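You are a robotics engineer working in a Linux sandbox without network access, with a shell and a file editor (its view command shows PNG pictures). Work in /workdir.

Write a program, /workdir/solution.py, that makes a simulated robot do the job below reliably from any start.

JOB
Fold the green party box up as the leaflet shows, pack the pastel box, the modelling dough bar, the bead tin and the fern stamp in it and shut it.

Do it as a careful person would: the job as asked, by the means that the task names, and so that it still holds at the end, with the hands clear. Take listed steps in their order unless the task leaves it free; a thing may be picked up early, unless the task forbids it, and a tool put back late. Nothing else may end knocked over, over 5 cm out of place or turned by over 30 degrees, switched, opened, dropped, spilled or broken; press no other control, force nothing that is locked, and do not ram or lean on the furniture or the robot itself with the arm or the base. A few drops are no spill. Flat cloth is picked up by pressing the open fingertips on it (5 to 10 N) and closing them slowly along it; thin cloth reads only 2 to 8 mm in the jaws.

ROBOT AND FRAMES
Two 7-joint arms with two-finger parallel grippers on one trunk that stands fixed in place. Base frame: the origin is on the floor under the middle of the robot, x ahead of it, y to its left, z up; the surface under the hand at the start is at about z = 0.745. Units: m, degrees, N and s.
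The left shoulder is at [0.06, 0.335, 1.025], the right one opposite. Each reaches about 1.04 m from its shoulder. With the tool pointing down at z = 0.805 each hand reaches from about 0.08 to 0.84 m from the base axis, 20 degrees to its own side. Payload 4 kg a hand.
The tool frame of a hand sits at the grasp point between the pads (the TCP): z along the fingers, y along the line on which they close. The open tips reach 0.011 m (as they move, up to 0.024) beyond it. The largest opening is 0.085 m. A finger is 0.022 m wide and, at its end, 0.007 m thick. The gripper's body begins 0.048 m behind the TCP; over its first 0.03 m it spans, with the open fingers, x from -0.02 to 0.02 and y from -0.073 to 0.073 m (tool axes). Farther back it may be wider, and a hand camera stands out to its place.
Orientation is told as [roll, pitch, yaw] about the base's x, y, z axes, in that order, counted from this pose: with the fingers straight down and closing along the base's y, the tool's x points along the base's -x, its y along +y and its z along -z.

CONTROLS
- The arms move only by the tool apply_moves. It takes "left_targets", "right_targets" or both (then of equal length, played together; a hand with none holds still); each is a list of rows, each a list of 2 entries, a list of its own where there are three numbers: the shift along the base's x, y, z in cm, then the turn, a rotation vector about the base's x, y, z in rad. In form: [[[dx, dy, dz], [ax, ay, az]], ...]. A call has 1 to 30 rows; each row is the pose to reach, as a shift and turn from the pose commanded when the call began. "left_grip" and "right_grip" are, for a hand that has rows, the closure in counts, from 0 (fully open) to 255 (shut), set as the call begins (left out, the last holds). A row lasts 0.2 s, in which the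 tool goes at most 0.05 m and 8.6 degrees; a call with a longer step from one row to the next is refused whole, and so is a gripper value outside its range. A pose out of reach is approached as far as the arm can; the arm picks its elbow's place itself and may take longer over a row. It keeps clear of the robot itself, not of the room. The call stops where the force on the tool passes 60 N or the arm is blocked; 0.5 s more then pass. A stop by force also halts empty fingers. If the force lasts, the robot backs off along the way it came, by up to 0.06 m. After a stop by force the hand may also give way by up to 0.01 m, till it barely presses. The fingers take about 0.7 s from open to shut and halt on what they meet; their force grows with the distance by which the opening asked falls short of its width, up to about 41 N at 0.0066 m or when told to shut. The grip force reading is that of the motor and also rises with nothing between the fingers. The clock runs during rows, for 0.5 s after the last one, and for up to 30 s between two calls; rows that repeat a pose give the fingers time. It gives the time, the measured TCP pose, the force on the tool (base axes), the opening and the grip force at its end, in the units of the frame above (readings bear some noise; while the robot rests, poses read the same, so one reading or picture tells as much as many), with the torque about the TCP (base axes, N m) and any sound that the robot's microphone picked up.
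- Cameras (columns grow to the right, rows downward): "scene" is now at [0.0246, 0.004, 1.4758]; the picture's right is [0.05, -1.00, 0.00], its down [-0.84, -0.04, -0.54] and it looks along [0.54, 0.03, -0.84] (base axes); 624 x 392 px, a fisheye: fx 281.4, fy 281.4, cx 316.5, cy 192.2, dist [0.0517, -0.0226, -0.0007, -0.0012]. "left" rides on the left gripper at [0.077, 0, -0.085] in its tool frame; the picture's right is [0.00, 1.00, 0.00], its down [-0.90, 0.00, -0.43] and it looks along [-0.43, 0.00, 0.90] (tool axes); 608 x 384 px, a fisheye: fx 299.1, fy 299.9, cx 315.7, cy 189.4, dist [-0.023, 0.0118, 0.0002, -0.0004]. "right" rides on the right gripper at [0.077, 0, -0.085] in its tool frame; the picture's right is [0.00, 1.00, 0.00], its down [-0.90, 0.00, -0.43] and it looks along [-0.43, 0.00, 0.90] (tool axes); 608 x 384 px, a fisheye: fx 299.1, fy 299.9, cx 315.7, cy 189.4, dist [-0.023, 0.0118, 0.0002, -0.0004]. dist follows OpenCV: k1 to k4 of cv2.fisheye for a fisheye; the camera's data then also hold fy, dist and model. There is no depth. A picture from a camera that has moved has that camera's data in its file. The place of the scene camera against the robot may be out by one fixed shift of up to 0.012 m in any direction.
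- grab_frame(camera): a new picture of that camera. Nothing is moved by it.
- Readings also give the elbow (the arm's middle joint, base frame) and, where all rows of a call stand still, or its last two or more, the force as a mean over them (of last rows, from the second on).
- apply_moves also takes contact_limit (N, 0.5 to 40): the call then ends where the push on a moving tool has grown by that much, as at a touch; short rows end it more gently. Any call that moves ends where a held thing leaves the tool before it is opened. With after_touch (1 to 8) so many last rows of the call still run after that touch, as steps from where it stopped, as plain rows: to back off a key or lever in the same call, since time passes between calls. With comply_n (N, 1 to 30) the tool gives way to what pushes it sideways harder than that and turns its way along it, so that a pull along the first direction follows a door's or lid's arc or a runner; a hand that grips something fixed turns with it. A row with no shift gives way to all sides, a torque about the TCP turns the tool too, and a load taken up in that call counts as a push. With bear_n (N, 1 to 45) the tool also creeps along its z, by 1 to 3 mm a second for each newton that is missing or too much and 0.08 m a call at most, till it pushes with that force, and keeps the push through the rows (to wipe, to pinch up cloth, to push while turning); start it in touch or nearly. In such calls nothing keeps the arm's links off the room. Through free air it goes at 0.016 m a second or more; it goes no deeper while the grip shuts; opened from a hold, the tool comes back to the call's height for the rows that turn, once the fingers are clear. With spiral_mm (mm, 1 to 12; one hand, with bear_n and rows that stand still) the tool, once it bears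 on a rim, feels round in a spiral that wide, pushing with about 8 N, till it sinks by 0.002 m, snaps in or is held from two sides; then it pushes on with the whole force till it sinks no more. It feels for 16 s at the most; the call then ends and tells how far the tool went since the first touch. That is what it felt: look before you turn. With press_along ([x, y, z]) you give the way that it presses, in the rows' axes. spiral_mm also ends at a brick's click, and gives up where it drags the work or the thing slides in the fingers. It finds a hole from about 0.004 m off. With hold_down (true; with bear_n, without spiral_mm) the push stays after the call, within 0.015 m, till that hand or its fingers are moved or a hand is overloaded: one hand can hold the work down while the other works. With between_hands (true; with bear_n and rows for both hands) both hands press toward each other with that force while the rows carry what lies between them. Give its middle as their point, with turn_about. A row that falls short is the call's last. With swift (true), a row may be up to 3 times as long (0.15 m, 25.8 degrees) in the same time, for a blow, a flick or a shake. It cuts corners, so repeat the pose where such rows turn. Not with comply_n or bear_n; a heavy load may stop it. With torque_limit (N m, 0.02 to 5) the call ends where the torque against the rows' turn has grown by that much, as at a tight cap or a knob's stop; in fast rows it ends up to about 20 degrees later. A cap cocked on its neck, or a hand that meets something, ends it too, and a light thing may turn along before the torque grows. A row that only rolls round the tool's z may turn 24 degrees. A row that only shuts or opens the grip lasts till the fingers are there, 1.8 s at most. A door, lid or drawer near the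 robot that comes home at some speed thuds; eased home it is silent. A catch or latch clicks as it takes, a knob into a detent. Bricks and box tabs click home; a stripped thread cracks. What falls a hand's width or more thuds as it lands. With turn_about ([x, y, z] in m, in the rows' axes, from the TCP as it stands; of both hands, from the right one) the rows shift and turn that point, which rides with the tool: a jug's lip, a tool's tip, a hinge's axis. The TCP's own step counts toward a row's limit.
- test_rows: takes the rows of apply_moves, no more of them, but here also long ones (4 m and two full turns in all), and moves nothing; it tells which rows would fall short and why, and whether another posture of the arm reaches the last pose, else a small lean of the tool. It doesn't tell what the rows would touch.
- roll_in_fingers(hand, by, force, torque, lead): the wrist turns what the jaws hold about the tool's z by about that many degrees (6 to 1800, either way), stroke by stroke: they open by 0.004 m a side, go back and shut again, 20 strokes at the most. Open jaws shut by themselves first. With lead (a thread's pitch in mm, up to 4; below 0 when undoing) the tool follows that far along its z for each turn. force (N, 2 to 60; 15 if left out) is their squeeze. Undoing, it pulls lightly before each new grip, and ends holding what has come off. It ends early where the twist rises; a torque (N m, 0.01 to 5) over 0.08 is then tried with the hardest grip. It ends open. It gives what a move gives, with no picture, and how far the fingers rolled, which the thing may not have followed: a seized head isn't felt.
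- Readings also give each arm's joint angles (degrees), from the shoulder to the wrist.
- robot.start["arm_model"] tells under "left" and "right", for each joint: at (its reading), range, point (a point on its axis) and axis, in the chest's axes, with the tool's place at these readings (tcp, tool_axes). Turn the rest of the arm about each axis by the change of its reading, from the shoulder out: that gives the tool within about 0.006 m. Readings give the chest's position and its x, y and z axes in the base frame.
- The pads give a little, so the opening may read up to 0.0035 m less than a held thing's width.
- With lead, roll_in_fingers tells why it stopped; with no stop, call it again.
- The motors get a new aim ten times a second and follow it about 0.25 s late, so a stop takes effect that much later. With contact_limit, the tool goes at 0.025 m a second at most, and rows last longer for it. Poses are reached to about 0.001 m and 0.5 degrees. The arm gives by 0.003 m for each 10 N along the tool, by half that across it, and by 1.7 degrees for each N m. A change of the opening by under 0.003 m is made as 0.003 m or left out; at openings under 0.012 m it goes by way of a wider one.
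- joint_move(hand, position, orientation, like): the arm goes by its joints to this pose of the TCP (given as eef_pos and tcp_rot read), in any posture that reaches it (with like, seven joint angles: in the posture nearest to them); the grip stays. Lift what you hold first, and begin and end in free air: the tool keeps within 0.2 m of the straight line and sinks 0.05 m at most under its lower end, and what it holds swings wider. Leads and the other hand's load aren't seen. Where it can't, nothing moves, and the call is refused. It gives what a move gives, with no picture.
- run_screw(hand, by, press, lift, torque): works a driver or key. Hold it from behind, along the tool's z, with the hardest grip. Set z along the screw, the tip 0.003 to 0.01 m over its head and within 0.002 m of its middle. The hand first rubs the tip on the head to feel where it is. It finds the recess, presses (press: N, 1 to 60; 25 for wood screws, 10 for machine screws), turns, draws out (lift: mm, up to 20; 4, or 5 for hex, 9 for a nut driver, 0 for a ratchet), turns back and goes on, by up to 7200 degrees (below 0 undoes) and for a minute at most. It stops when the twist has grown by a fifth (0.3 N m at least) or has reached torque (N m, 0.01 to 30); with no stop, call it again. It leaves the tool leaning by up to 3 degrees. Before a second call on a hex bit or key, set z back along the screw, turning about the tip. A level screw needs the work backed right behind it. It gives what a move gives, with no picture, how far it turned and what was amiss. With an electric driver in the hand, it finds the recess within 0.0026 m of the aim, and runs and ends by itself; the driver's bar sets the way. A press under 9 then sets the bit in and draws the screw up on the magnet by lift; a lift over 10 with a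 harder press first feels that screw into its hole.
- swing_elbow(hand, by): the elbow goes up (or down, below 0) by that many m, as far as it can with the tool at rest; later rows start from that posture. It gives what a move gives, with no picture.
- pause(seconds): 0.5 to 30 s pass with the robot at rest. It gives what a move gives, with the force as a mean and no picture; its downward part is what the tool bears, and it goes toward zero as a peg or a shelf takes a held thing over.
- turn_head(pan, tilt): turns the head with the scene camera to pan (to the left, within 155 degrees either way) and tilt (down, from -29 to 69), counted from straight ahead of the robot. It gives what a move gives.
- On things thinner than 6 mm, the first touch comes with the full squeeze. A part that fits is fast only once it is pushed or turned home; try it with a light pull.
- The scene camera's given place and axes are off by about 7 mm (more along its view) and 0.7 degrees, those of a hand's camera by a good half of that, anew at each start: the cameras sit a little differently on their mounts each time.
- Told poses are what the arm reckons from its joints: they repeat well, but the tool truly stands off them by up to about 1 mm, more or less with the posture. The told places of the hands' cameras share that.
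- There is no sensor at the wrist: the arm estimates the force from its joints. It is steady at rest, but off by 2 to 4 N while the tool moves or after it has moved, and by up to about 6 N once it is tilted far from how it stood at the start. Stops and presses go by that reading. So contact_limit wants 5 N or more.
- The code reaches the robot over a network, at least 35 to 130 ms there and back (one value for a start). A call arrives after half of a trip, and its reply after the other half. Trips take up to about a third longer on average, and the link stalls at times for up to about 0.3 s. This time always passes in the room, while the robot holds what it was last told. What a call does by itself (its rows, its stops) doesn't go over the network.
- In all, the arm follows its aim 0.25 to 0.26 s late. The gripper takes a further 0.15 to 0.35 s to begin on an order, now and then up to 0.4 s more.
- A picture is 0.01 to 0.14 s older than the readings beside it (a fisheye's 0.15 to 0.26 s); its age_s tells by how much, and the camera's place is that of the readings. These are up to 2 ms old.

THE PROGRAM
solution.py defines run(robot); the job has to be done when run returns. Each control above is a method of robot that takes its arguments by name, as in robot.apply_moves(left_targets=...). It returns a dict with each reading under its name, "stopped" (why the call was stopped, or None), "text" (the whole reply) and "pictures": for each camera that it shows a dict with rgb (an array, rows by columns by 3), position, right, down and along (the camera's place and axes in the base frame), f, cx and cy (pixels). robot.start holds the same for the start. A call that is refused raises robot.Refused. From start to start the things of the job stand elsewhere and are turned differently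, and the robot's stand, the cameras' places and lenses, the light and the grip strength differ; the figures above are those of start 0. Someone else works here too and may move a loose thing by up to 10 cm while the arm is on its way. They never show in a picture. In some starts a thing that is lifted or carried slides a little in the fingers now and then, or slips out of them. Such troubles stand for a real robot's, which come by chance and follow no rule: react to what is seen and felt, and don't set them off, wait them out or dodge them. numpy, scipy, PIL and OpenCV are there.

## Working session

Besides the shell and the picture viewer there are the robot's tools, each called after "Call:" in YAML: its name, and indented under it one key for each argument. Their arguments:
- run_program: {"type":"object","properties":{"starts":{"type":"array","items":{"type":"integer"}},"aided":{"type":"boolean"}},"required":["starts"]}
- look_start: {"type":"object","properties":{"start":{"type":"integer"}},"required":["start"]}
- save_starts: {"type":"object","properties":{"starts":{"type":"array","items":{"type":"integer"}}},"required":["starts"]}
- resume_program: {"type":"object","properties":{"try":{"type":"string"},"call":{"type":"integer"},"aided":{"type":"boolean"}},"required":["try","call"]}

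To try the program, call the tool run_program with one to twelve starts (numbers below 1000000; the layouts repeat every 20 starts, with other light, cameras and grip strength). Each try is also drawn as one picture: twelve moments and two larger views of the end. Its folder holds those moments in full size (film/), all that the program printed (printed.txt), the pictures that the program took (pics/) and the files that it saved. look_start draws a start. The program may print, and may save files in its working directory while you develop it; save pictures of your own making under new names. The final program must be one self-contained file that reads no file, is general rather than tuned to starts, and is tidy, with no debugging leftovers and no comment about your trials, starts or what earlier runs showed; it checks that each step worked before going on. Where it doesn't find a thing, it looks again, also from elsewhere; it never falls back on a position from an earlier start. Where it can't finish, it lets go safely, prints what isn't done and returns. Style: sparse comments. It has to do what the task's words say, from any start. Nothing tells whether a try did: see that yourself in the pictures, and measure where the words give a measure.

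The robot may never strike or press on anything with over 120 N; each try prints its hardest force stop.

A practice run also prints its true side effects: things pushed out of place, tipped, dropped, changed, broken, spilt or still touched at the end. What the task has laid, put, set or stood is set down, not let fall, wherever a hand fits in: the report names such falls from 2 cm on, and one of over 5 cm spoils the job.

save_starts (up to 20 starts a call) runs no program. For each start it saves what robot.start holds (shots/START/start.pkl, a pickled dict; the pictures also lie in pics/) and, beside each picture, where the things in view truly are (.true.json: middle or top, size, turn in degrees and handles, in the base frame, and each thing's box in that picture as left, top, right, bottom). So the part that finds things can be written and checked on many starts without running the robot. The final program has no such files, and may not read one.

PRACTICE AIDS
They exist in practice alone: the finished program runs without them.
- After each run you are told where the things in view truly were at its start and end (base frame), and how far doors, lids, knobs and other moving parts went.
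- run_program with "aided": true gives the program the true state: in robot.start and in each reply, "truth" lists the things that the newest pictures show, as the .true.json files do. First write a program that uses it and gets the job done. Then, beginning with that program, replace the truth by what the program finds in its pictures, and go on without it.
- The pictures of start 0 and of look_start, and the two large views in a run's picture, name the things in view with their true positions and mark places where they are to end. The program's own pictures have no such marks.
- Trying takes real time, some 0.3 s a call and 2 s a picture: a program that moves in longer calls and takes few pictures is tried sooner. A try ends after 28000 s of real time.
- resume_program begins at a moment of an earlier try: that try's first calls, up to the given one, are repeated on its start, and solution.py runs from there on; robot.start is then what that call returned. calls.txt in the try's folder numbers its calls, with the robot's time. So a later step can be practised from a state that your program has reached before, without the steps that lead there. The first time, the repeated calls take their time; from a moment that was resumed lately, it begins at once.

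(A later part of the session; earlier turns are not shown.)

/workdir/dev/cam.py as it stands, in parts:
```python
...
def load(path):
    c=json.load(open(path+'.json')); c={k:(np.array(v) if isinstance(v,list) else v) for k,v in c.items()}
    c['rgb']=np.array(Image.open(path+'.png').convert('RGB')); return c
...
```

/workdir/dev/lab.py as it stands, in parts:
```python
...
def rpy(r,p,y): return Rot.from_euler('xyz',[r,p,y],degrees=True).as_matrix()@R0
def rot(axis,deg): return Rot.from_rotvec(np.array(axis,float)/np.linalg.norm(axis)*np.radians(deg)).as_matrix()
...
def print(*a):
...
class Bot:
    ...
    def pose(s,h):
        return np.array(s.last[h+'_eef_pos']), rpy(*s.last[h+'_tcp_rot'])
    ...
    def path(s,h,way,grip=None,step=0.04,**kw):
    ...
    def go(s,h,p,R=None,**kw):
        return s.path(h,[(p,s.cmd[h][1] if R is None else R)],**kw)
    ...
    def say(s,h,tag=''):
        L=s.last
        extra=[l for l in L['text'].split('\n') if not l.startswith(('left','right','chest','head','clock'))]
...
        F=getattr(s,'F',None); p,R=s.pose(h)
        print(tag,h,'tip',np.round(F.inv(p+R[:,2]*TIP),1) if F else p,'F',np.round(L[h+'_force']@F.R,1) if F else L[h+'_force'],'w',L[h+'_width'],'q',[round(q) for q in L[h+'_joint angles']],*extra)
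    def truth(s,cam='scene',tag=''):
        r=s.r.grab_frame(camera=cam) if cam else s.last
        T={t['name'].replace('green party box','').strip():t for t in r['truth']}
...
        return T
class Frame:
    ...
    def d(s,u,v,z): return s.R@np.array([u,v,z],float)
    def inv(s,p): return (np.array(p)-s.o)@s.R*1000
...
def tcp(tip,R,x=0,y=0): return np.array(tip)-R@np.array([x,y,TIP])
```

Call:
run_program:
  starts: [8]
  aided: true

```text
start 8: the program ran to its end; ended at 45 s after 34 calls; force stops 0; side effects: party box is still touched; picture: runs/014_start8/film.png
truly, at the start (base frame, m): green party box middle [0.525, 0.24, 0.746], turned -97.0 degrees; pastel box middle [0.553, -0.14, 0.762], turned 81.0 degrees; green party box inside top [0.529, 0.239, 0.748], turned -97.0 degrees; modelling dough bar middle [0.568, -0.051, 0.763], turned 74.0 degrees; bead tin middle [0.643, -0.162, 0.762], turned 73.0 degrees; fern stamp middle [0.662, -0.071, 0.763], turned 84.0 degrees; party favours board middle [0.615, -0.11, 0.749], turned 78.0 degrees; green party box right inner wall middle [0.501, 0.048, 0.746], turned to 0.0 degrees (shut 90.0, open 0.0); green party box front wall middle [0.435, 0.251, 0.746], turned to 0.0 degrees (shut 90.0, open 0.0); green party box left front ear middle [0.451, 0.372, 0.746], turned to -0.0 degrees (shut 90.0, open 0.0); green party box right wall top middle [0.505, 0.08, 0.746], turned to 0.0 degrees (shut 90.0, open 0.0); green party box left outer wall middle [0.541, 0.367, 0.746], turned to 0.0 degrees (shut 90.0, open 0.0); green party box left wall top middle [0.545, 0.4, 0.746], turned to 0.0 degrees (shut 90.0, open 0.0); green party box right front ear middle [0.421, 0.13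, 0.746], turned to -0.0 degrees (shut 90.0, open 0.0); green party box back wall middle [0.615, 0.229, 0.746], turned to -0.0 degrees (shut 90.0, open 0.0); green party box right outer wall middle [0.509, 0.113, 0.746], turned to 0.0 degrees (shut 90.0, open 0.0)
truly, at the end (base frame, m): green party box middle [0.534, 0.242, 0.746], turned -98.0 degrees; pastel box middle [0.553, -0.14, 0.762], turned 81.0 degrees; green party box inside top [0.538, 0.241, 0.748], turned -98.0 degrees; modelling dough bar middle [0.568, -0.051, 0.763], turned 74.0 degrees; bead tin middle [0.643, -0.162, 0.762], turned 73.0 degrees; fern stamp middle [0.662, -0.071, 0.763], turned 84.0 degrees; green party box right outer wall middle [0.515, 0.115, 0.747], turned to 0.3 degrees (shut 90.0, open 0.0); green party box front wall middle [0.444, 0.255, 0.747], turned to 0.0 degrees (shut 90.0, open 0.0); green party box right wall top middle [0.51, 0.083, 0.747], turned to -0.0 degrees (shut 90.0, open 0.0); green party box back wall middle [0.624, 0.228, 0.747], turned to 0.0 degrees (shut 90.0, open 0.0); green party box right front ear middle [0.427, 0.134, 0.747], turned to 0.0 degrees (shut 90.0, open 0.0); green party box right back ear middle [0.605, 0.108, 0.747], turned to 0.0 degrees (shut 90.0, open 0.0); green party box right inner wall middle [0.505, 0.051, 0.747], turned to -0.0 degrees (shut 90.0, open 0.0); green party box left inner wall middle [0.562, 0.433, 0.747], turned to -0.3 degrees (shut 90.0, open 0.0); green party box left wall top middle [0.557, 0.401, 0.747], turned to -0.6 degrees (shut 90.0, open 0.0); green party box left outer wall middle [0.552, 0.368, 0.747], turned to 0.4 degrees (shut 90.0, open 0.0)
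truly, parts that move: green party box right inner wall turns from 90 (shut) to 0 (open) degrees: 0 at the start, 0 to 0 on the way, -0 at the end; green party box front wall turns from 90 (shut) to 0 (open) degrees: 0 at the start, 0 to 10.4 on the way, 0 at the end; green party box left front ear turns from 90 (shut) to 0 (open) degrees: -0 at the start, -0 to -0 on the way, 0 at the end; green party box right wall top turns from 90 (shut) to 0 (open) degrees: 0 at the start, 0 to 0 on the way, -0 at the end; green party box left outer wall turns from 90 (shut) to 0 (open) degrees: 0 at the start, 0 to 15.3 on the way, 0.4 at the end; green party box left wall top turns from 90 (shut) to 0 (open) degrees: 0 at the start, -0.6 to 11.1 on the way, -0.6 at the end; green party box right front ear turns from 90 (shut) to 0 (open) degrees: -0 at the start, -0 to -0 on the way, 0 at the end; green party box back wall turns from 90 (shut) to 0 (open) degrees: -0 at the start, -0 to 0.1 on the way, 0 at the end
```

```bash
cd /workdir; ./L | sed 's/ w 0.* q.*\]//' | grep -v '!'
```

```text
/workdir/runs/014_start8/
 right tip [42.4  1.1 -5.5] F [10.9 -7.3 34.5]
 right tip [42.4  1.  -5.3] F [ 9.4 -2.7 33.2]
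 | [0.526, 0.241, 0.746] -97.0 0 {}
front left tip [ -21.9 -124.8    0. ] F [ -4.4 -13.4   7.5]
5 [2.3] [ -3.7 -10.9  -0.4] [ -22.  -112.3    2.1]
10 [6.6] [ -2.8 -10.1  -1.4] [ -22.1 -111.6    6.6]
15 [10.4] [ -2.2 -10.6  -2.5] [ -22.3 -111.    10.6]
20 [0.0] [0.7 1.4 1.1] [ -20.1 -103.6   17.7]
25 [0.0] [0.5 0.7 0. ] [ -20.9 -102.    22.5]
30 [0.0] [0.2 0.5 0. ] [-20.3 -99.9  25.8]
35 [0.0] [-0.7  0.5 -0.4] [-20.8 -98.3  30.2]
40 [0.0] [-0.4 -0.2 -0.1] [-20.5 -95.2  33.8]
45 [0.0] [-0.2  0.2  0.1] [-20.6 -93.1  37.1]
==== front [0.0]
 | [0.534, 0.242, 0.746] -98.0 0 {}
 | [0.534, 0.242, 0.746] -98.0 0 {}
side left tip [-231.5    0.6    0.7] F [-4.3  2.2  1.1]
2 [0.4, 0.7, 2.1] [-4.1  2.1  0.6] [-242.3    0.4    4.4]
4 [1.4, 1.7, 3.1] [-3.7  2.6  0.5] [-242.     0.6    8.7]
6 [2.7, 3.1, 3.8] [-5.2  1.9  1. ] [-241.6    0.4   13.3]
9 [4.7, 5.1, 4.9] [-4.8  3.   0.5] [-240.6    0.4   19.3]
12 [5.8, 6.4, 6.9] [-4.8  2.8  1.2] [-239.     0.5   26.2]
16 [7.4, 8.1, 9.0] [-5.2  2.8  0.2] [-236.8    0.3   33.8]
20 [9.2, 10.0, 11.4] [-5.4  3.1  0.3] [-233.8    0.3   42. ]
25 [10.1, 11.1, 15.3] [-4.2  1.1  0.8] [-229.2    0.    51.7]
==== side [-0.3, -0.6, 0.4]
 | [0.534, 0.242, 0.746] -98.0 0 {'left wall top': -0.6}
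 | [0.534, 0.242, 0.746] -98.0 0 {'left wall top': -0.6}
```

```bash
cd /workdir
cat dev/lab.py > solution.py; cat >> solution.py <<'EOF'
def run(robot):
    b=Bot(robot)
    b.F=F=Frame(robot.start['truth'][0])
    Rb=rot([0,0,1],F.yaw+90)
    R=Rb@rpy(0,0,0)
    b.go('left',tcp(F.p(-85,-125,100),R,-0.011),R,grip=255)
    Rr=Rb@rpy(25,0,0)@rot([0,0,1],90)
    b.go('right',tcp(F.p(50,10,60),Rr),Rr,grip=0)
    b.go('right',F.p(50,10,8)-Rr[:,2]*0.011,Rr)
    b.go('right',F.p(50,10,-18)-Rr[:,2]*0.011,Rr,step=0.003); b.say('right')
    b.go('right',F.p(50,0,-18)-Rr[:,2]*0.011,Rr,step=0.003); b.say('right')
    b.truth()
    def ang(n=('front wall',)): return [t['now'] for t in b.last['truth'] if t['name'].endswith(n)]
    def lift(name,R,off,grip,edge,inward,L,push,angles,names):
        F=b.F=Frame(b.last['truth'][0]); edge=np.array(edge,float); inward=np.array(inward,float)
        P=lambda s,z:(F.p(*(edge+inward*s),z)-R@off,R)
        b.path('left',[P(-7,70)],grip=grip); b.path('left',[P(-7,6)])
        b.path('left',[P(-7,-0.5),P(push,-0.5)],step=0.003); b.say('left',name)
        last=-1
        for t in np.radians(angles):
            b.path('left',[P(L-(L-push)*np.cos(t),(L-push*0.3)*np.sin(t))],step=0.004)
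            print(round(np.degrees(t)),ang(names),np.round(b.last['left_force']@F.R,1),np.round(F.inv(b.pose('left')[0]+b.pose('left')[1]@off),1),np.round(b.last['right_force']@F.R,1),F.inv(b.last['truth'][0]['centre']).round())
            if ang()[0]<last-1: break
            last=ang()[0]
        p=b.cmd['left'][0]
        b.go('left',p-F.d(*inward,0)*0.05,step=0.005); print('====',name,ang(names))
        b.go('left',b.cmd['left'][0]+[0,0,0.07])
        return ang()[0]>3
    A=[3,6,9,11,13,15,17,20,23,26,30,35,40]
    lift('pad',Rb@rot([0,1,0],-2)@rpy(0,0,90),[0,0.0426,0.011],0,(-30,-119.5),(0,1),58,20,A,('front wall',)) or \
    lift('front',R,[-0.011,0,0.024],255,(-20,-119.5),(0,1),58,20,A,('front wall',))
    b.truth()
EOF
```

```text
(no output)
```

Call:
run_program:
  starts: [8]
  aided: true

```text
start 8: the program ran to its end; ended at 31 s after 25 calls; force stops 0; side effects: party box is still touched; picture: runs/015_start8/film.png
truly, at the start (base frame, m): green party box middle [0.525, 0.24, 0.746], turned -97.0 degrees; pastel box middle [0.553, -0.14, 0.762], turned 81.0 degrees; green party box inside top [0.529, 0.239, 0.748], turned -97.0 degrees; modelling dough bar middle [0.568, -0.051, 0.763], turned 74.0 degrees; bead tin middle [0.643, -0.162, 0.762], turned 73.0 degrees; fern stamp middle [0.662, -0.071, 0.763], turned 84.0 degrees; party favours board middle [0.615, -0.11, 0.749], turned 78.0 degrees; green party box right inner wall middle [0.501, 0.048, 0.746], turned to 0.0 degrees (shut 90.0, open 0.0); green party box front wall middle [0.435, 0.251, 0.746], turned to 0.0 degrees (shut 90.0, open 0.0); green party box left front ear middle [0.451, 0.372, 0.746], turned to -0.0 degrees (shut 90.0, open 0.0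); green party box right wall top middle [0.505, 0.08, 0.746], turned to 0.0 degrees (shut 90.0, open 0.0); green party box left outer wall middle [0.541, 0.367, 0.746], turned to 0.0 degrees (shut 90.0, open 0.0); green party box left wall top middle [0.545, 0.4, 0.746], turned to 0.0 degrees (shut 90.0, open 0.0); green party box right front ear middle [0.421, 0.13, 0.746], turned to -0.0 degrees (shut 90.0, open 0.0); green party box back wall middle [0.615, 0.229, 0.746], turned to -0.0 degrees (shut 90.0, open 0.0); green party box right outer wall middle [0.509, 0.113, 0.746], turned to 0.0 degrees (shut 90.0, open 0.0)
truly, at the end (base frame, m): green party box middle [0.536, 0.24, 0.746], turned -99.0 degrees; pastel box middle [0.553, -0.14, 0.762], turned 81.0 degrees; green party box inside top [0.54, 0.239, 0.748], turned -99.0 degrees; modelling dough bar middle [0.568, -0.051, 0.763], turned 74.0 degrees; bead tin middle [0.643, -0.162, 0.762], turned 73.0 degrees; fern stamp middle [0.662, -0.071, 0.763], turned 84.0 degrees; green party box right outer wall middle [0.516, 0.113, 0.747], turned to 0.7 degrees (shut 90.0, open 0.0); green party box back wall middle [0.626, 0.225, 0.747], turned to 0.1 degrees (shut 90.0, open 0.0); green party box front wall middle [0.447, 0.254, 0.752], turned to 11.7 degrees (shut 90.0, open 0.0); green party box right wall top middle [0.511, 0.081, 0.747], turned to -0.1 degrees (shut 90.0, open 0.0); green party box right back ear middle [0.605, 0.105, 0.747], turned to 0.3 degrees (shut 90.0, open 0.0); green party box right front ear middle [0.429, 0.133, 0.752], turned to 0.0 degrees (shut 90.0, open 0.0); green party box right inner wall middle [0.505, 0.049, 0.748], turned to -0.0 degrees (shut 90.0, open 0.0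); green party box left front ear middle [0.468, 0.375, 0.752], turned to -0.0 degrees (shut 90.0, open 0.0); green party box left outer wall middle [0.557, 0.366, 0.747], turned to 0.7 degrees (shut 90.0, open 0.0); green party box lid middle [0.715, 0.211, 0.747], turned to -0.1 degrees (shut 90.0, open 0.0)
truly, parts that move: green party box right inner wall turns from 90 (shut) to 0 (open) degrees: 0 at the start, 0 to 0 on the way, -0 at the end; green party box front wall turns from 90 (shut) to 0 (open) degrees: 0 at the start, 0 to 34.6 on the way, 11.7 at the end; green party box left front ear turns from 90 (shut) to 0 (open) degrees: -0 at the start, -0 to -0 on the way, -0 at the end; green party box right wall top turns from 90 (shut) to 0 (open) degrees: 0 at the start, -0.1 to 0 on the way, -0.1 at the end; green party box left outer wall turns from 90 (shut) to 0 (open) degrees: 0 at the start, 0 to 0.7 on the way, 0.7 at the end; green party box left wall top turns from 90 (shut) to 0 (open) degrees: 0 at the start, 0 to 0 on the way, -0 at the end; green party box right front ear turns from 90 (shut) to 0 (open) degrees: -0 at the start, -0 to -0 on the way, 0 at the end; green party box back wall turns from 90 (shut) to 0 (open) degrees: -0 at the start, -0 to 0.1 on the way, 0.1 at the end
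```

```bash
cd /workdir; ./L | sed 's/ w 0.* q.*\]//' | grep -v '!'
```

```text
/workdir/runs/015_start8/
 right tip [42.5 11.6 -5.2] F [10.3 -6.4 32.9]
 right tip [42.1  9.  -5.3] F [ 7.3  1.7 30.6]
 | [0.526, 0.241, 0.746] -97.0 0 {}
pad left tip [-32.8 -66.  -11.9] F [ -3.2 -16.6   4.5]
3 [1.6] [ -2.5 -13.9  -0.5] [ -33.3 -108.5    1.4] [ 2.5  5.  27.4] [-0. 10.  1.]
6 [3.5] [ -1.6 -13.5  -0.9] [ -33.4 -108.5    3.5] [ 2.5  4.9 27.4] [-0. 10.  1.]
9 [6.2] [ -2.8 -15.5  -0.8] [ -33.7 -107.9    6.2] [ 2.4  5.1 27.2] [-0. 10.  1.]
11 [8.1] [ -3.5 -13.9  -1.9] [ -33.7 -107.7    8.3] [ 2.4  5.1 27.3] [-0. 10.  1.]
13 [10.2] [ -4.2 -14.   -2.5] [ -33.5 -107.1   10.3] [ 2.5  5.1 27.3] [-0. 10.  1.]
15 [12.0] [ -3.1 -15.2  -2.6] [ -33.7 -106.8   11.9] [ 2.5  5.2 27.3] [-0. 10.  1.]
17 [13.6] [ -4.1 -13.6  -3.1] [ -33.6 -106.2   13.7] [ 2.4  5.1 27.3] [-0. 10.  1.]
20 [16.4] [ -2.8 -13.5  -1.9] [ -33.7 -105.5   16.4] [ 2.4  5.3 27.3] [-0. 10.  1.]
23 [18.9] [ -4.7 -11.9  -1. ] [ -33.4 -104.8   18.8] [ 2.5  5.3 27.2] [-0. 10.  1.]
26 [21.7] [ -4.8 -11.4  -0.5] [ -33.5 -103.3   21.7] [ 2.3  5.3 27.1] [-0. 10.  1.]
30 [25.9] [-5.1 -9.9  0.7] [ -33.6 -101.8   25.6] [ 2.4  5.4 27.2] [-0. 10.  1.]
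35 [30.5] [ -4.9 -10.3   2.3] [-33.3 -99.3  29.5] [ 2.3  5.5 27.1] [-0. 11.  1.]
40 [34.6] [-3.8 -9.1  2.2] [-33.2 -97.2  33. ] [ 2.4  5.4 27.1] [-0. 11.  1.]
==== pad [11.7]
 | [0.536, 0.24, 0.746] -99.0 0 {'right outer wall': 0.7, 'front wall': 11.7, 'left outer wall': 0.7}
```

```bash
cd /workdir; cat dev/lab.py; ls runs; cat solution.py | tail -80
```

```text
import numpy as np, json, pickle, time
from scipy.spatial.transform import Rotation as Rot
np.set_printoptions(precision=4, suppress=True, linewidth=200)
R0 = np.diag([-1.0, 1.0, -1.0])
def rpy(r,p,y): return Rot.from_euler('xyz',[r,p,y],degrees=True).as_matrix()@R0
def rot(axis,deg): return Rot.from_rotvec(np.array(axis,float)/np.linalg.norm(axis)*np.radians(deg)).as_matrix()
LOG=open('log.txt','w')
def print(*a):
    LOG.write(' '.join(str(x) for x in a)+'\n'); LOG.flush()
class Bot:
    def __init__(s, robot):
        s.r=robot; s.last=robot.start
        s.cmd={h:s.pose(h) for h in('left','right')}
    def pose(s,h):
        return np.array(s.last[h+'_eef_pos']), rpy(*s.last[h+'_tcp_rot'])
    def dense(s,h,way,step):
        out=[]; p0,Ra=s.cmd[h]
        for p,R in way:
            p=np.array(p,float)
            rv=Rot.from_matrix(R@Ra.T).as_rotvec()
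            n=int(max(1,np.ceil(np.linalg.norm(p-p0)/step),np.ceil(np.degrees(np.linalg.norm(rv))/8)))
            out+=[(p0+(p-p0)*k/n,Rot.from_rotvec(rv*k/n).as_matrix()@Ra) for k in range(1,n+1)]
            p0,Ra=p,R
        return out
    def path(s,h,way,grip=None,step=0.04,**kw):
        pts=s.dense(h,way,step)
        while pts:
            part,pts=pts[:20],pts[20:]
            p0,Ra=s.cmd[h]
            rows=[[list((p-p0)*100),list(Rot.from_matrix(R@Ra.T).as_rotvec())] for p,R in part]
            a={h+'_targets':rows}
            if grip is not None: a[h+'_grip']=grip
            s.last=s.r.apply_moves(**a,**kw)
            s.cmd[h]=part[-1] if not (s.last['stopped'] or 'bear_n' in kw) else s.pose(h)
            s.check(h,part[-1])
            if s.last['stopped']: break
        return s.last
    def check(s,h,goal):
        p,R=s.pose(h); e=np.linalg.norm(p-goal[0])*1000; a=np.degrees(Rot.from_matrix(R@goal[1].T).magnitude())
        if e>2 or a>1.5 or s.last['stopped']: s.say(h,f'  !{e:.1f}mm {a:.1f}deg')
    def go(s,h,p,R=None,**kw):
        return s.path(h,[(p,s.cmd[h][1] if R is None else R)],**kw)
    def jump(s,h,p,R,**kw):
        e=Rot.from_matrix(R@R0).as_euler('xyz',degrees=True)
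        s.last=s.r.joint_move(hand=h,position=[float(x) for x in p],orientation=[float(x) for x in e],**kw)
        s.cmd[h]=s.pose(h)
        return s.go(h,p,R)
    def say(s,h,tag=''):
        L=s.last
        extra=[l for l in L['text'].split('\n') if not l.startswith(('left','right','chest','head','clock'))]
        extra=[e.replace('the force on the tool changed by as much as was asked; the commanded pose now lies on the row\'s line, as far along as the tool got','touch') for e in extra]
        F=getattr(s,'F',None); p,R=s.pose(h)
        print(tag,h,'tip',np.round(F.inv(p+R[:,2]*TIP),1) if F else p,'F',np.round(L[h+'_force']@F.R,1) if F else L[h+'_force'],'w',L[h+'_width'],'q',[round(q) for q in L[h+'_joint angles']],*extra)
    def truth(s,cam='scene',tag=''):
        r=s.r.grab_frame(camera=cam) if cam else s.last
        T={t['name'].replace('green party box','').strip():t for t in r['truth']}
        print(tag,'|',T['']['centre'] if '' in T else '',T['']['yaw'] if '' in T else '',T['']['tilt'] if '' in T else '',{k:t['now'] for k,t in T.items() if 'now' in t and abs(t['now'])>0.5})
        return T
class Frame:
    def __init__(s,t):
        y=np.radians(t['yaw']); s.R=rot([0,0,1],t['yaw']); s.o=np.array(t['centre'][:2]+[0.745]); s.yaw=t['yaw']
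    def p(s,u,v,z): return s.o+s.R@np.array([u,v,z])/1000
    def d(s,u,v,z): return s.R@np.array([u,v,z],float)
    def inv(s,p): return (np.array(p)-s.o)@s.R*1000
TIP=0.024
def tcp(tip,R,x=0,y=0): return np.array(tip)-R@np.array([x,y,TIP])
002_start0
003_start19
004_start19
005_start19
006_start19
007_start19
008_start19
009_start19
010_start8
011_start8
012_start8
013_start8
014_start8
015_start8
            p=np.array(p,float)
            rv=Rot.from_matrix(R@Ra.T).as_rotvec()
            n=int(max(1,np.ceil(np.linalg.norm(p-p0)/step),np.ceil(np.degrees(np.linalg.norm(rv))/8)))
            out+=[(p0+(p-p0)*k/n,Rot.from_rotvec(rv*k/n).as_matrix()@Ra) for k in range(1,n+1)]
            p0,Ra=p,R
        return out
    def path(s,h,way,grip=None,step=0.04,**kw):
        pts=s.dense(h,way,step)
        while pts:
            part,pts=pts[:20],pts[20:]
            p0,Ra=s.cmd[h]
            rows=[[list((p-p0)*100),list(Rot.from_matrix(R@Ra.T).as_rotvec())] for p,R in part]
            a={h+'_targets':rows}
            if grip is not None: a[h+'_grip']=grip
            s.last=s.r.apply_moves(**a,**kw)
            s.cmd[h]=part[-1] if not (s.last['stopped'] or 'bear_n' in kw) else s.pose(h)
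            s.check(h,part[-1])
            if s.last['stopped']: break
        return s.last
    def check(s,h,goal):
        p,R=s.pose(h); e=np.linalg.norm(p-goal[0])*1000; a=np.degrees(Rot.from_matrix(R@goal[1].T).magnitude())
        if e>2 or a>1.5 or s.last['stopped']: s.say(h,f'  !{e:.1f}mm {a:.1f}deg')
    def go(s,h,p,R=None,**kw):
        return s.path(h,[(p,s.cmd[h][1] if R is None else R)],**kw)
    def jump(s,h,p,R,**kw):
        e=Rot.from_matrix(R@R0).as_euler('xyz',degrees=True)
        s.last=s.r.joint_move(hand=h,position=[float(x) for x in p],orientation=[float(x) for x in e],**kw)
        s.cmd[h]=s.pose(h)
        return s.go(h,p,R)
    def say(s,h,tag=''):
        L=s.last
        extra=[l for l in L['text'].split('\n') if not l.startswith(('left','right','chest','head','clock'))]
        extra=[e.replace('the force on the tool changed by as much as was asked; the commanded pose now lies on the row\'s line, as far along as the tool got','touch') for e in extra]
        F=getattr(s,'F',None); p,R=s.pose(h)
        print(tag,h,'tip',np.round(F.inv(p+R[:,2]*TIP),1) if F else p,'F',np.round(L[h+'_force']@F.R,1) if F else L[h+'_force'],'w',L[h+'_width'],'q',[round(q) for q in L[h+'_joint angles']],*extra)
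    def truth(s,cam='scene',tag=''):
        r=s.r.grab_frame(camera=cam) if cam else s.last
        T={t['name'].replace('green party box','').strip():t for t in r['truth']}
        print(tag,'|',T['']['centre'] if '' in T else '',T['']['yaw'] if '' in T else '',T['']['tilt'] if '' in T else '',{k:t['now'] for k,t in T.items() if 'now' in t and abs(t['now'])>0.5})
        return T
class Frame:
    def __init__(s,t):
        y=np.radians(t['yaw']); s.R=rot([0,0,1],t['yaw']); s.o=np.array(t['centre'][:2]+[0.745]); s.yaw=t['yaw']
    def p(s,u,v,z): return s.o+s.R@np.array([u,v,z])/1000
    def d(s,u,v,z): return s.R@np.array([u,v,z],float)
    def inv(s,p): return (np.array(p)-s.o)@s.R*1000
TIP=0.024
def tcp(tip,R,x=0,y=0): return np.array(tip)-R@np.array([x,y,TIP])
def run(robot):
    b=Bot(robot)
    b.F=F=Frame(robot.start['truth'][0])
    Rb=rot([0,0,1],F.yaw+90)
    R=Rb@rpy(0,0,0)
    b.go('left',tcp(F.p(-85,-125,100),R,-0.011),R,grip=255)
    Rr=Rb@rpy(25,0,0)@rot([0,0,1],90)
    b.go('right',tcp(F.p(50,10,60),Rr),Rr,grip=0)
    b.go('right',F.p(50,10,8)-Rr[:,2]*0.011,Rr)
    b.go('right',F.p(50,10,-18)-Rr[:,2]*0.011,Rr,step=0.003); b.say('right')
    b.go('right',F.p(50,0,-18)-Rr[:,2]*0.011,Rr,step=0.003); b.say('right')
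    b.truth()
    def ang(n=('front wall',)): return [t['now'] for t in b.last['truth'] if t['name'].endswith(n)]
    def lift(name,R,off,grip,edge,inward,L,push,angles,names):
        F=b.F=Frame(b.last['truth'][0]); edge=np.array(edge,float); inward=np.array(inward,float)
        P=lambda s,z:(F.p(*(edge+inward*s),z)-R@off,R)
        b.path('left',[P(-7,70)],grip=grip); b.path('left',[P(-7,6)])
        b.path('left',[P(-7,-0.5),P(push,-0.5)],step=0.003); b.say('left',name)
        last=-1
        for t in np.radians(angles):
            b.path('left',[P(L-(L-push)*np.cos(t),(L-push*0.3)*np.sin(t))],step=0.004)
            print(round(np.degrees(t)),ang(names),np.round(b.last['left_force']@F.R,1),np.round(F.inv(b.pose('left')[0]+b.pose('left')[1]@off),1),np.round(b.last['right_force']@F.R,1),F.inv(b.last['truth'][0]['centre']).round())
            if ang()[0]<last-1: break
            last=ang()[0]
        p=b.cmd['left'][0]
        b.go('left',p-F.d(*inward,0)*0.05,step=0.005); print('====',name,ang(names))
        b.go('left',b.cmd['left'][0]+[0,0,0.07])
        return ang()[0]>3
    A=[3,6,9,11,13,15,17,20,23,26,30,35,40]
    lift('pad',Rb@rot([0,1,0],-2)@rpy(0,0,90),[0,0.0426,0.011],0,(-30,-119.5),(0,1),58,20,A,('front wall',)) or \
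    lift('front',R,[-0.011,0,0.024],255,(-20,-119.5),(0,1),58,20,A,('front wall',))
    b.truth()
```

View /workdir/start0/pics/000_scene.png

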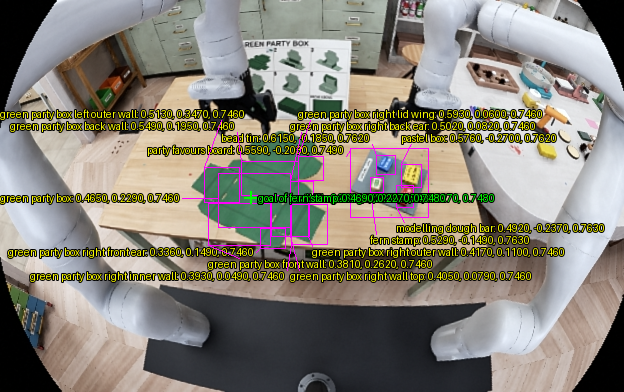

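```bash
cd /workdir; ls -la pics dev; python3 -c "
import json
t=json.load(open('shots/8/pics/000_scene.true.json'))
for x in (t if isinstance(t,list) else t['things']): print(x)
" | cut -c1-420
```

```text
dev:
total 32
drwxr-xr-x 2 agent agent 4096 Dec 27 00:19 .
drwxr-xr-x 7 agent agent 4096 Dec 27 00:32 ..
-rw-r--r-- 1 agent agent  946 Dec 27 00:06 base0.py
-rw-r--r-- 1 agent agent  544 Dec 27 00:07 cam.py
-rw-r--r-- 1 agent agent  857 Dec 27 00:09 grip.py
-rw-r--r-- 1 agent agent 3610 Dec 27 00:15 lab.py
-rw-r--r-- 1 agent agent 1388 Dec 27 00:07 ortho.py
-rw-r--r-- 1 agent agent  845 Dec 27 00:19 tops.py

pics:
total 12012
drwxr-xr-x 2 agent agent    4096 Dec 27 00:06 .
drwxr-xr-x 7 agent agent    4096 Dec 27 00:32 ..
-rw-r--r-- 1 agent agent 3064334 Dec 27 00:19 a.png
-rw-r--r-- 1 agent agent 3943195 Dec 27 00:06 all0.png
-rw-r--r-- 1 agent agent 3794235 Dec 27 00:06 all1.png
-rw-r--r-- 1 agent agent 1481623 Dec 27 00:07 b.png
{'name': 'green party box', 'centre': [0.525, 0.24, 0.746], 'size': [0.196, 0.123, 0.003], 'yaw': -97.0, 'tilt': 0, 'foot_top_z': [0.745, 0.748], 'box': [330, 212, 402, 270]}
{'name': 'pastel box', 'centre': [0.553, -0.14, 0.762], 'size': [0.072, 0.048, 0.017], 'yaw': 81.0, 'tilt': 0, 'foot_top_z': [0.754, 0.771], 'box': [463, 272, 493, 303]}
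{'name': 'green party box inside', 'top': [0.529, 0.239, 0.748], 'size': [0.152, 0.096], 'yaw': -97.0}
{'name': 'modelling dough bar', 'centre': [0.568, -0.051, 0.763], 'size': [0.066, 0.032, 0.018], 'yaw': 74.0, 'tilt': 0, 'foot_top_z': [0.754, 0.772], 'box': [441, 258, 467, 284]}
{'name': 'bead tin', 'centre': [0.643, -0.162, 0.762], 'size': [0.056, 0.04, 0.017], 'yaw': 73.0, 'tilt': 0, 'foot_top_z': [0.754, 0.771], 'box': [480, 257, 502, 279]}
{'name': 'fern stamp', 'centre': [0.662, -0.071, 0.763], 'size': [0.044, 0.03, 0.018], 'yaw': 84.0, 'tilt': 0, 'foot_top_z': [0.754, 0.772], 'box': [460, 243, 477, 260]}
{'name': 'party favours board', 'centre': [0.615, -0.11, 0.749], 'size': [0.19, 0.21, 0.009], 'yaw': 78.0, 'tilt': 0, 'foot_top_z': [0.745, 0.754], 'box': [429, 230, 512, 319]}
{'name': 'green party box right inner wall', 'centre': [0.501, 0.048, 0.746], 'handles': [[0.498, 0.027, 0.746]], 'moves': 'turns', 'axis': [-0.99, 0.12, 0.0], 'pivot': [0.505, 0.077, 0.746], 'now': 0.0, 'shut_open': [90.0, 0.0], 'box': [397, 255, 433, 293]}
{'name': 'green party box front wall', 'centre': [0.435, 0.251, 0.746], 'moves': 'turns', 'axis': [0.12, 0.99, 0.0], 'pivot': [0.464, 0.248, 0.746], 'now': 0.0, 'shut_open': [90.0, 0.0], 'box': [319, 233, 379, 283]}
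{'name': 'green party box left front ear', 'centre': [0.451, 0.372, 0.746], 'handles': [[0.458, 0.394, 0.746]], 'moves': 'turns', 'axis': [0.99, -0.12, 0.0], 'pivot': [0.446, 0.345, 0.746], 'now': -0.0, 'shut_open': [90.0, 0.0], 'box': [309, 225, 330, 245]}
{'name': 'green party box right wall top', 'centre': [0.505, 0.08, 0.746], 'moves': 'turns', 'axis': [-0.99, 0.12, 0.0], 'pivot': [0.505, 0.084, 0.746], 'now': 0.0, 'shut_open': [90.0, 0.0], 'box': [396, 255, 418, 282]}
{'name': 'green party box left outer wall', 'centre': [0.541, 0.367, 0.746], 'moves': 'turns', 'axis': [0.99, -0.12, 0.0], 'pivot': [0.537, 0.337, 0.746], 'now': 0.0, 'shut_open': [90.0, 0.0], 'box': [316, 202, 354, 234]}
{'name': 'green party box left wall top', 'centre': [0.545, 0.4, 0.746], 'moves': 'turns', 'axis': [0.99, -0.12, 0.0], 'pivot': [0.544, 0.396, 0.746], 'now': 0.0, 'shut_open': [90.0, 0.0], 'box': [316, 204, 339, 223]}
{'name': 'green party box right front ear', 'centre': [0.421, 0.13, 0.746], 'handles': [[0.422, 0.107, 0.746]], 'moves': 'turns', 'axis': [-0.99, 0.12, 0.0], 'pivot': [0.422, 0.157, 0.746], 'now': -0.0, 'shut_open': [90.0, 0.0], 'box': [366, 270, 393, 292]}
{'name': 'green party box back wall', 'centre': [0.615, 0.229, 0.746], 'moves': 'turns', 'axis': [-0.12, -0.99, 0.0], 'pivot': [0.586, 0.232, 0.746], 'now': -0.0, 'shut_open': [90.0, 0.0], 'box': [355, 203, 411, 245]}
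{'name': 'green party box right outer wall', 'centre': [0.509, 0.113, 0.746], 'moves': 'turns', 'axis': [-0.99, 0.12, 0.0], 'pivot': [0.513, 0.142, 0.746], 'now': 0.0, 'shut_open': [90.0, 0.0], 'box': [378, 243, 418, 283]}
```

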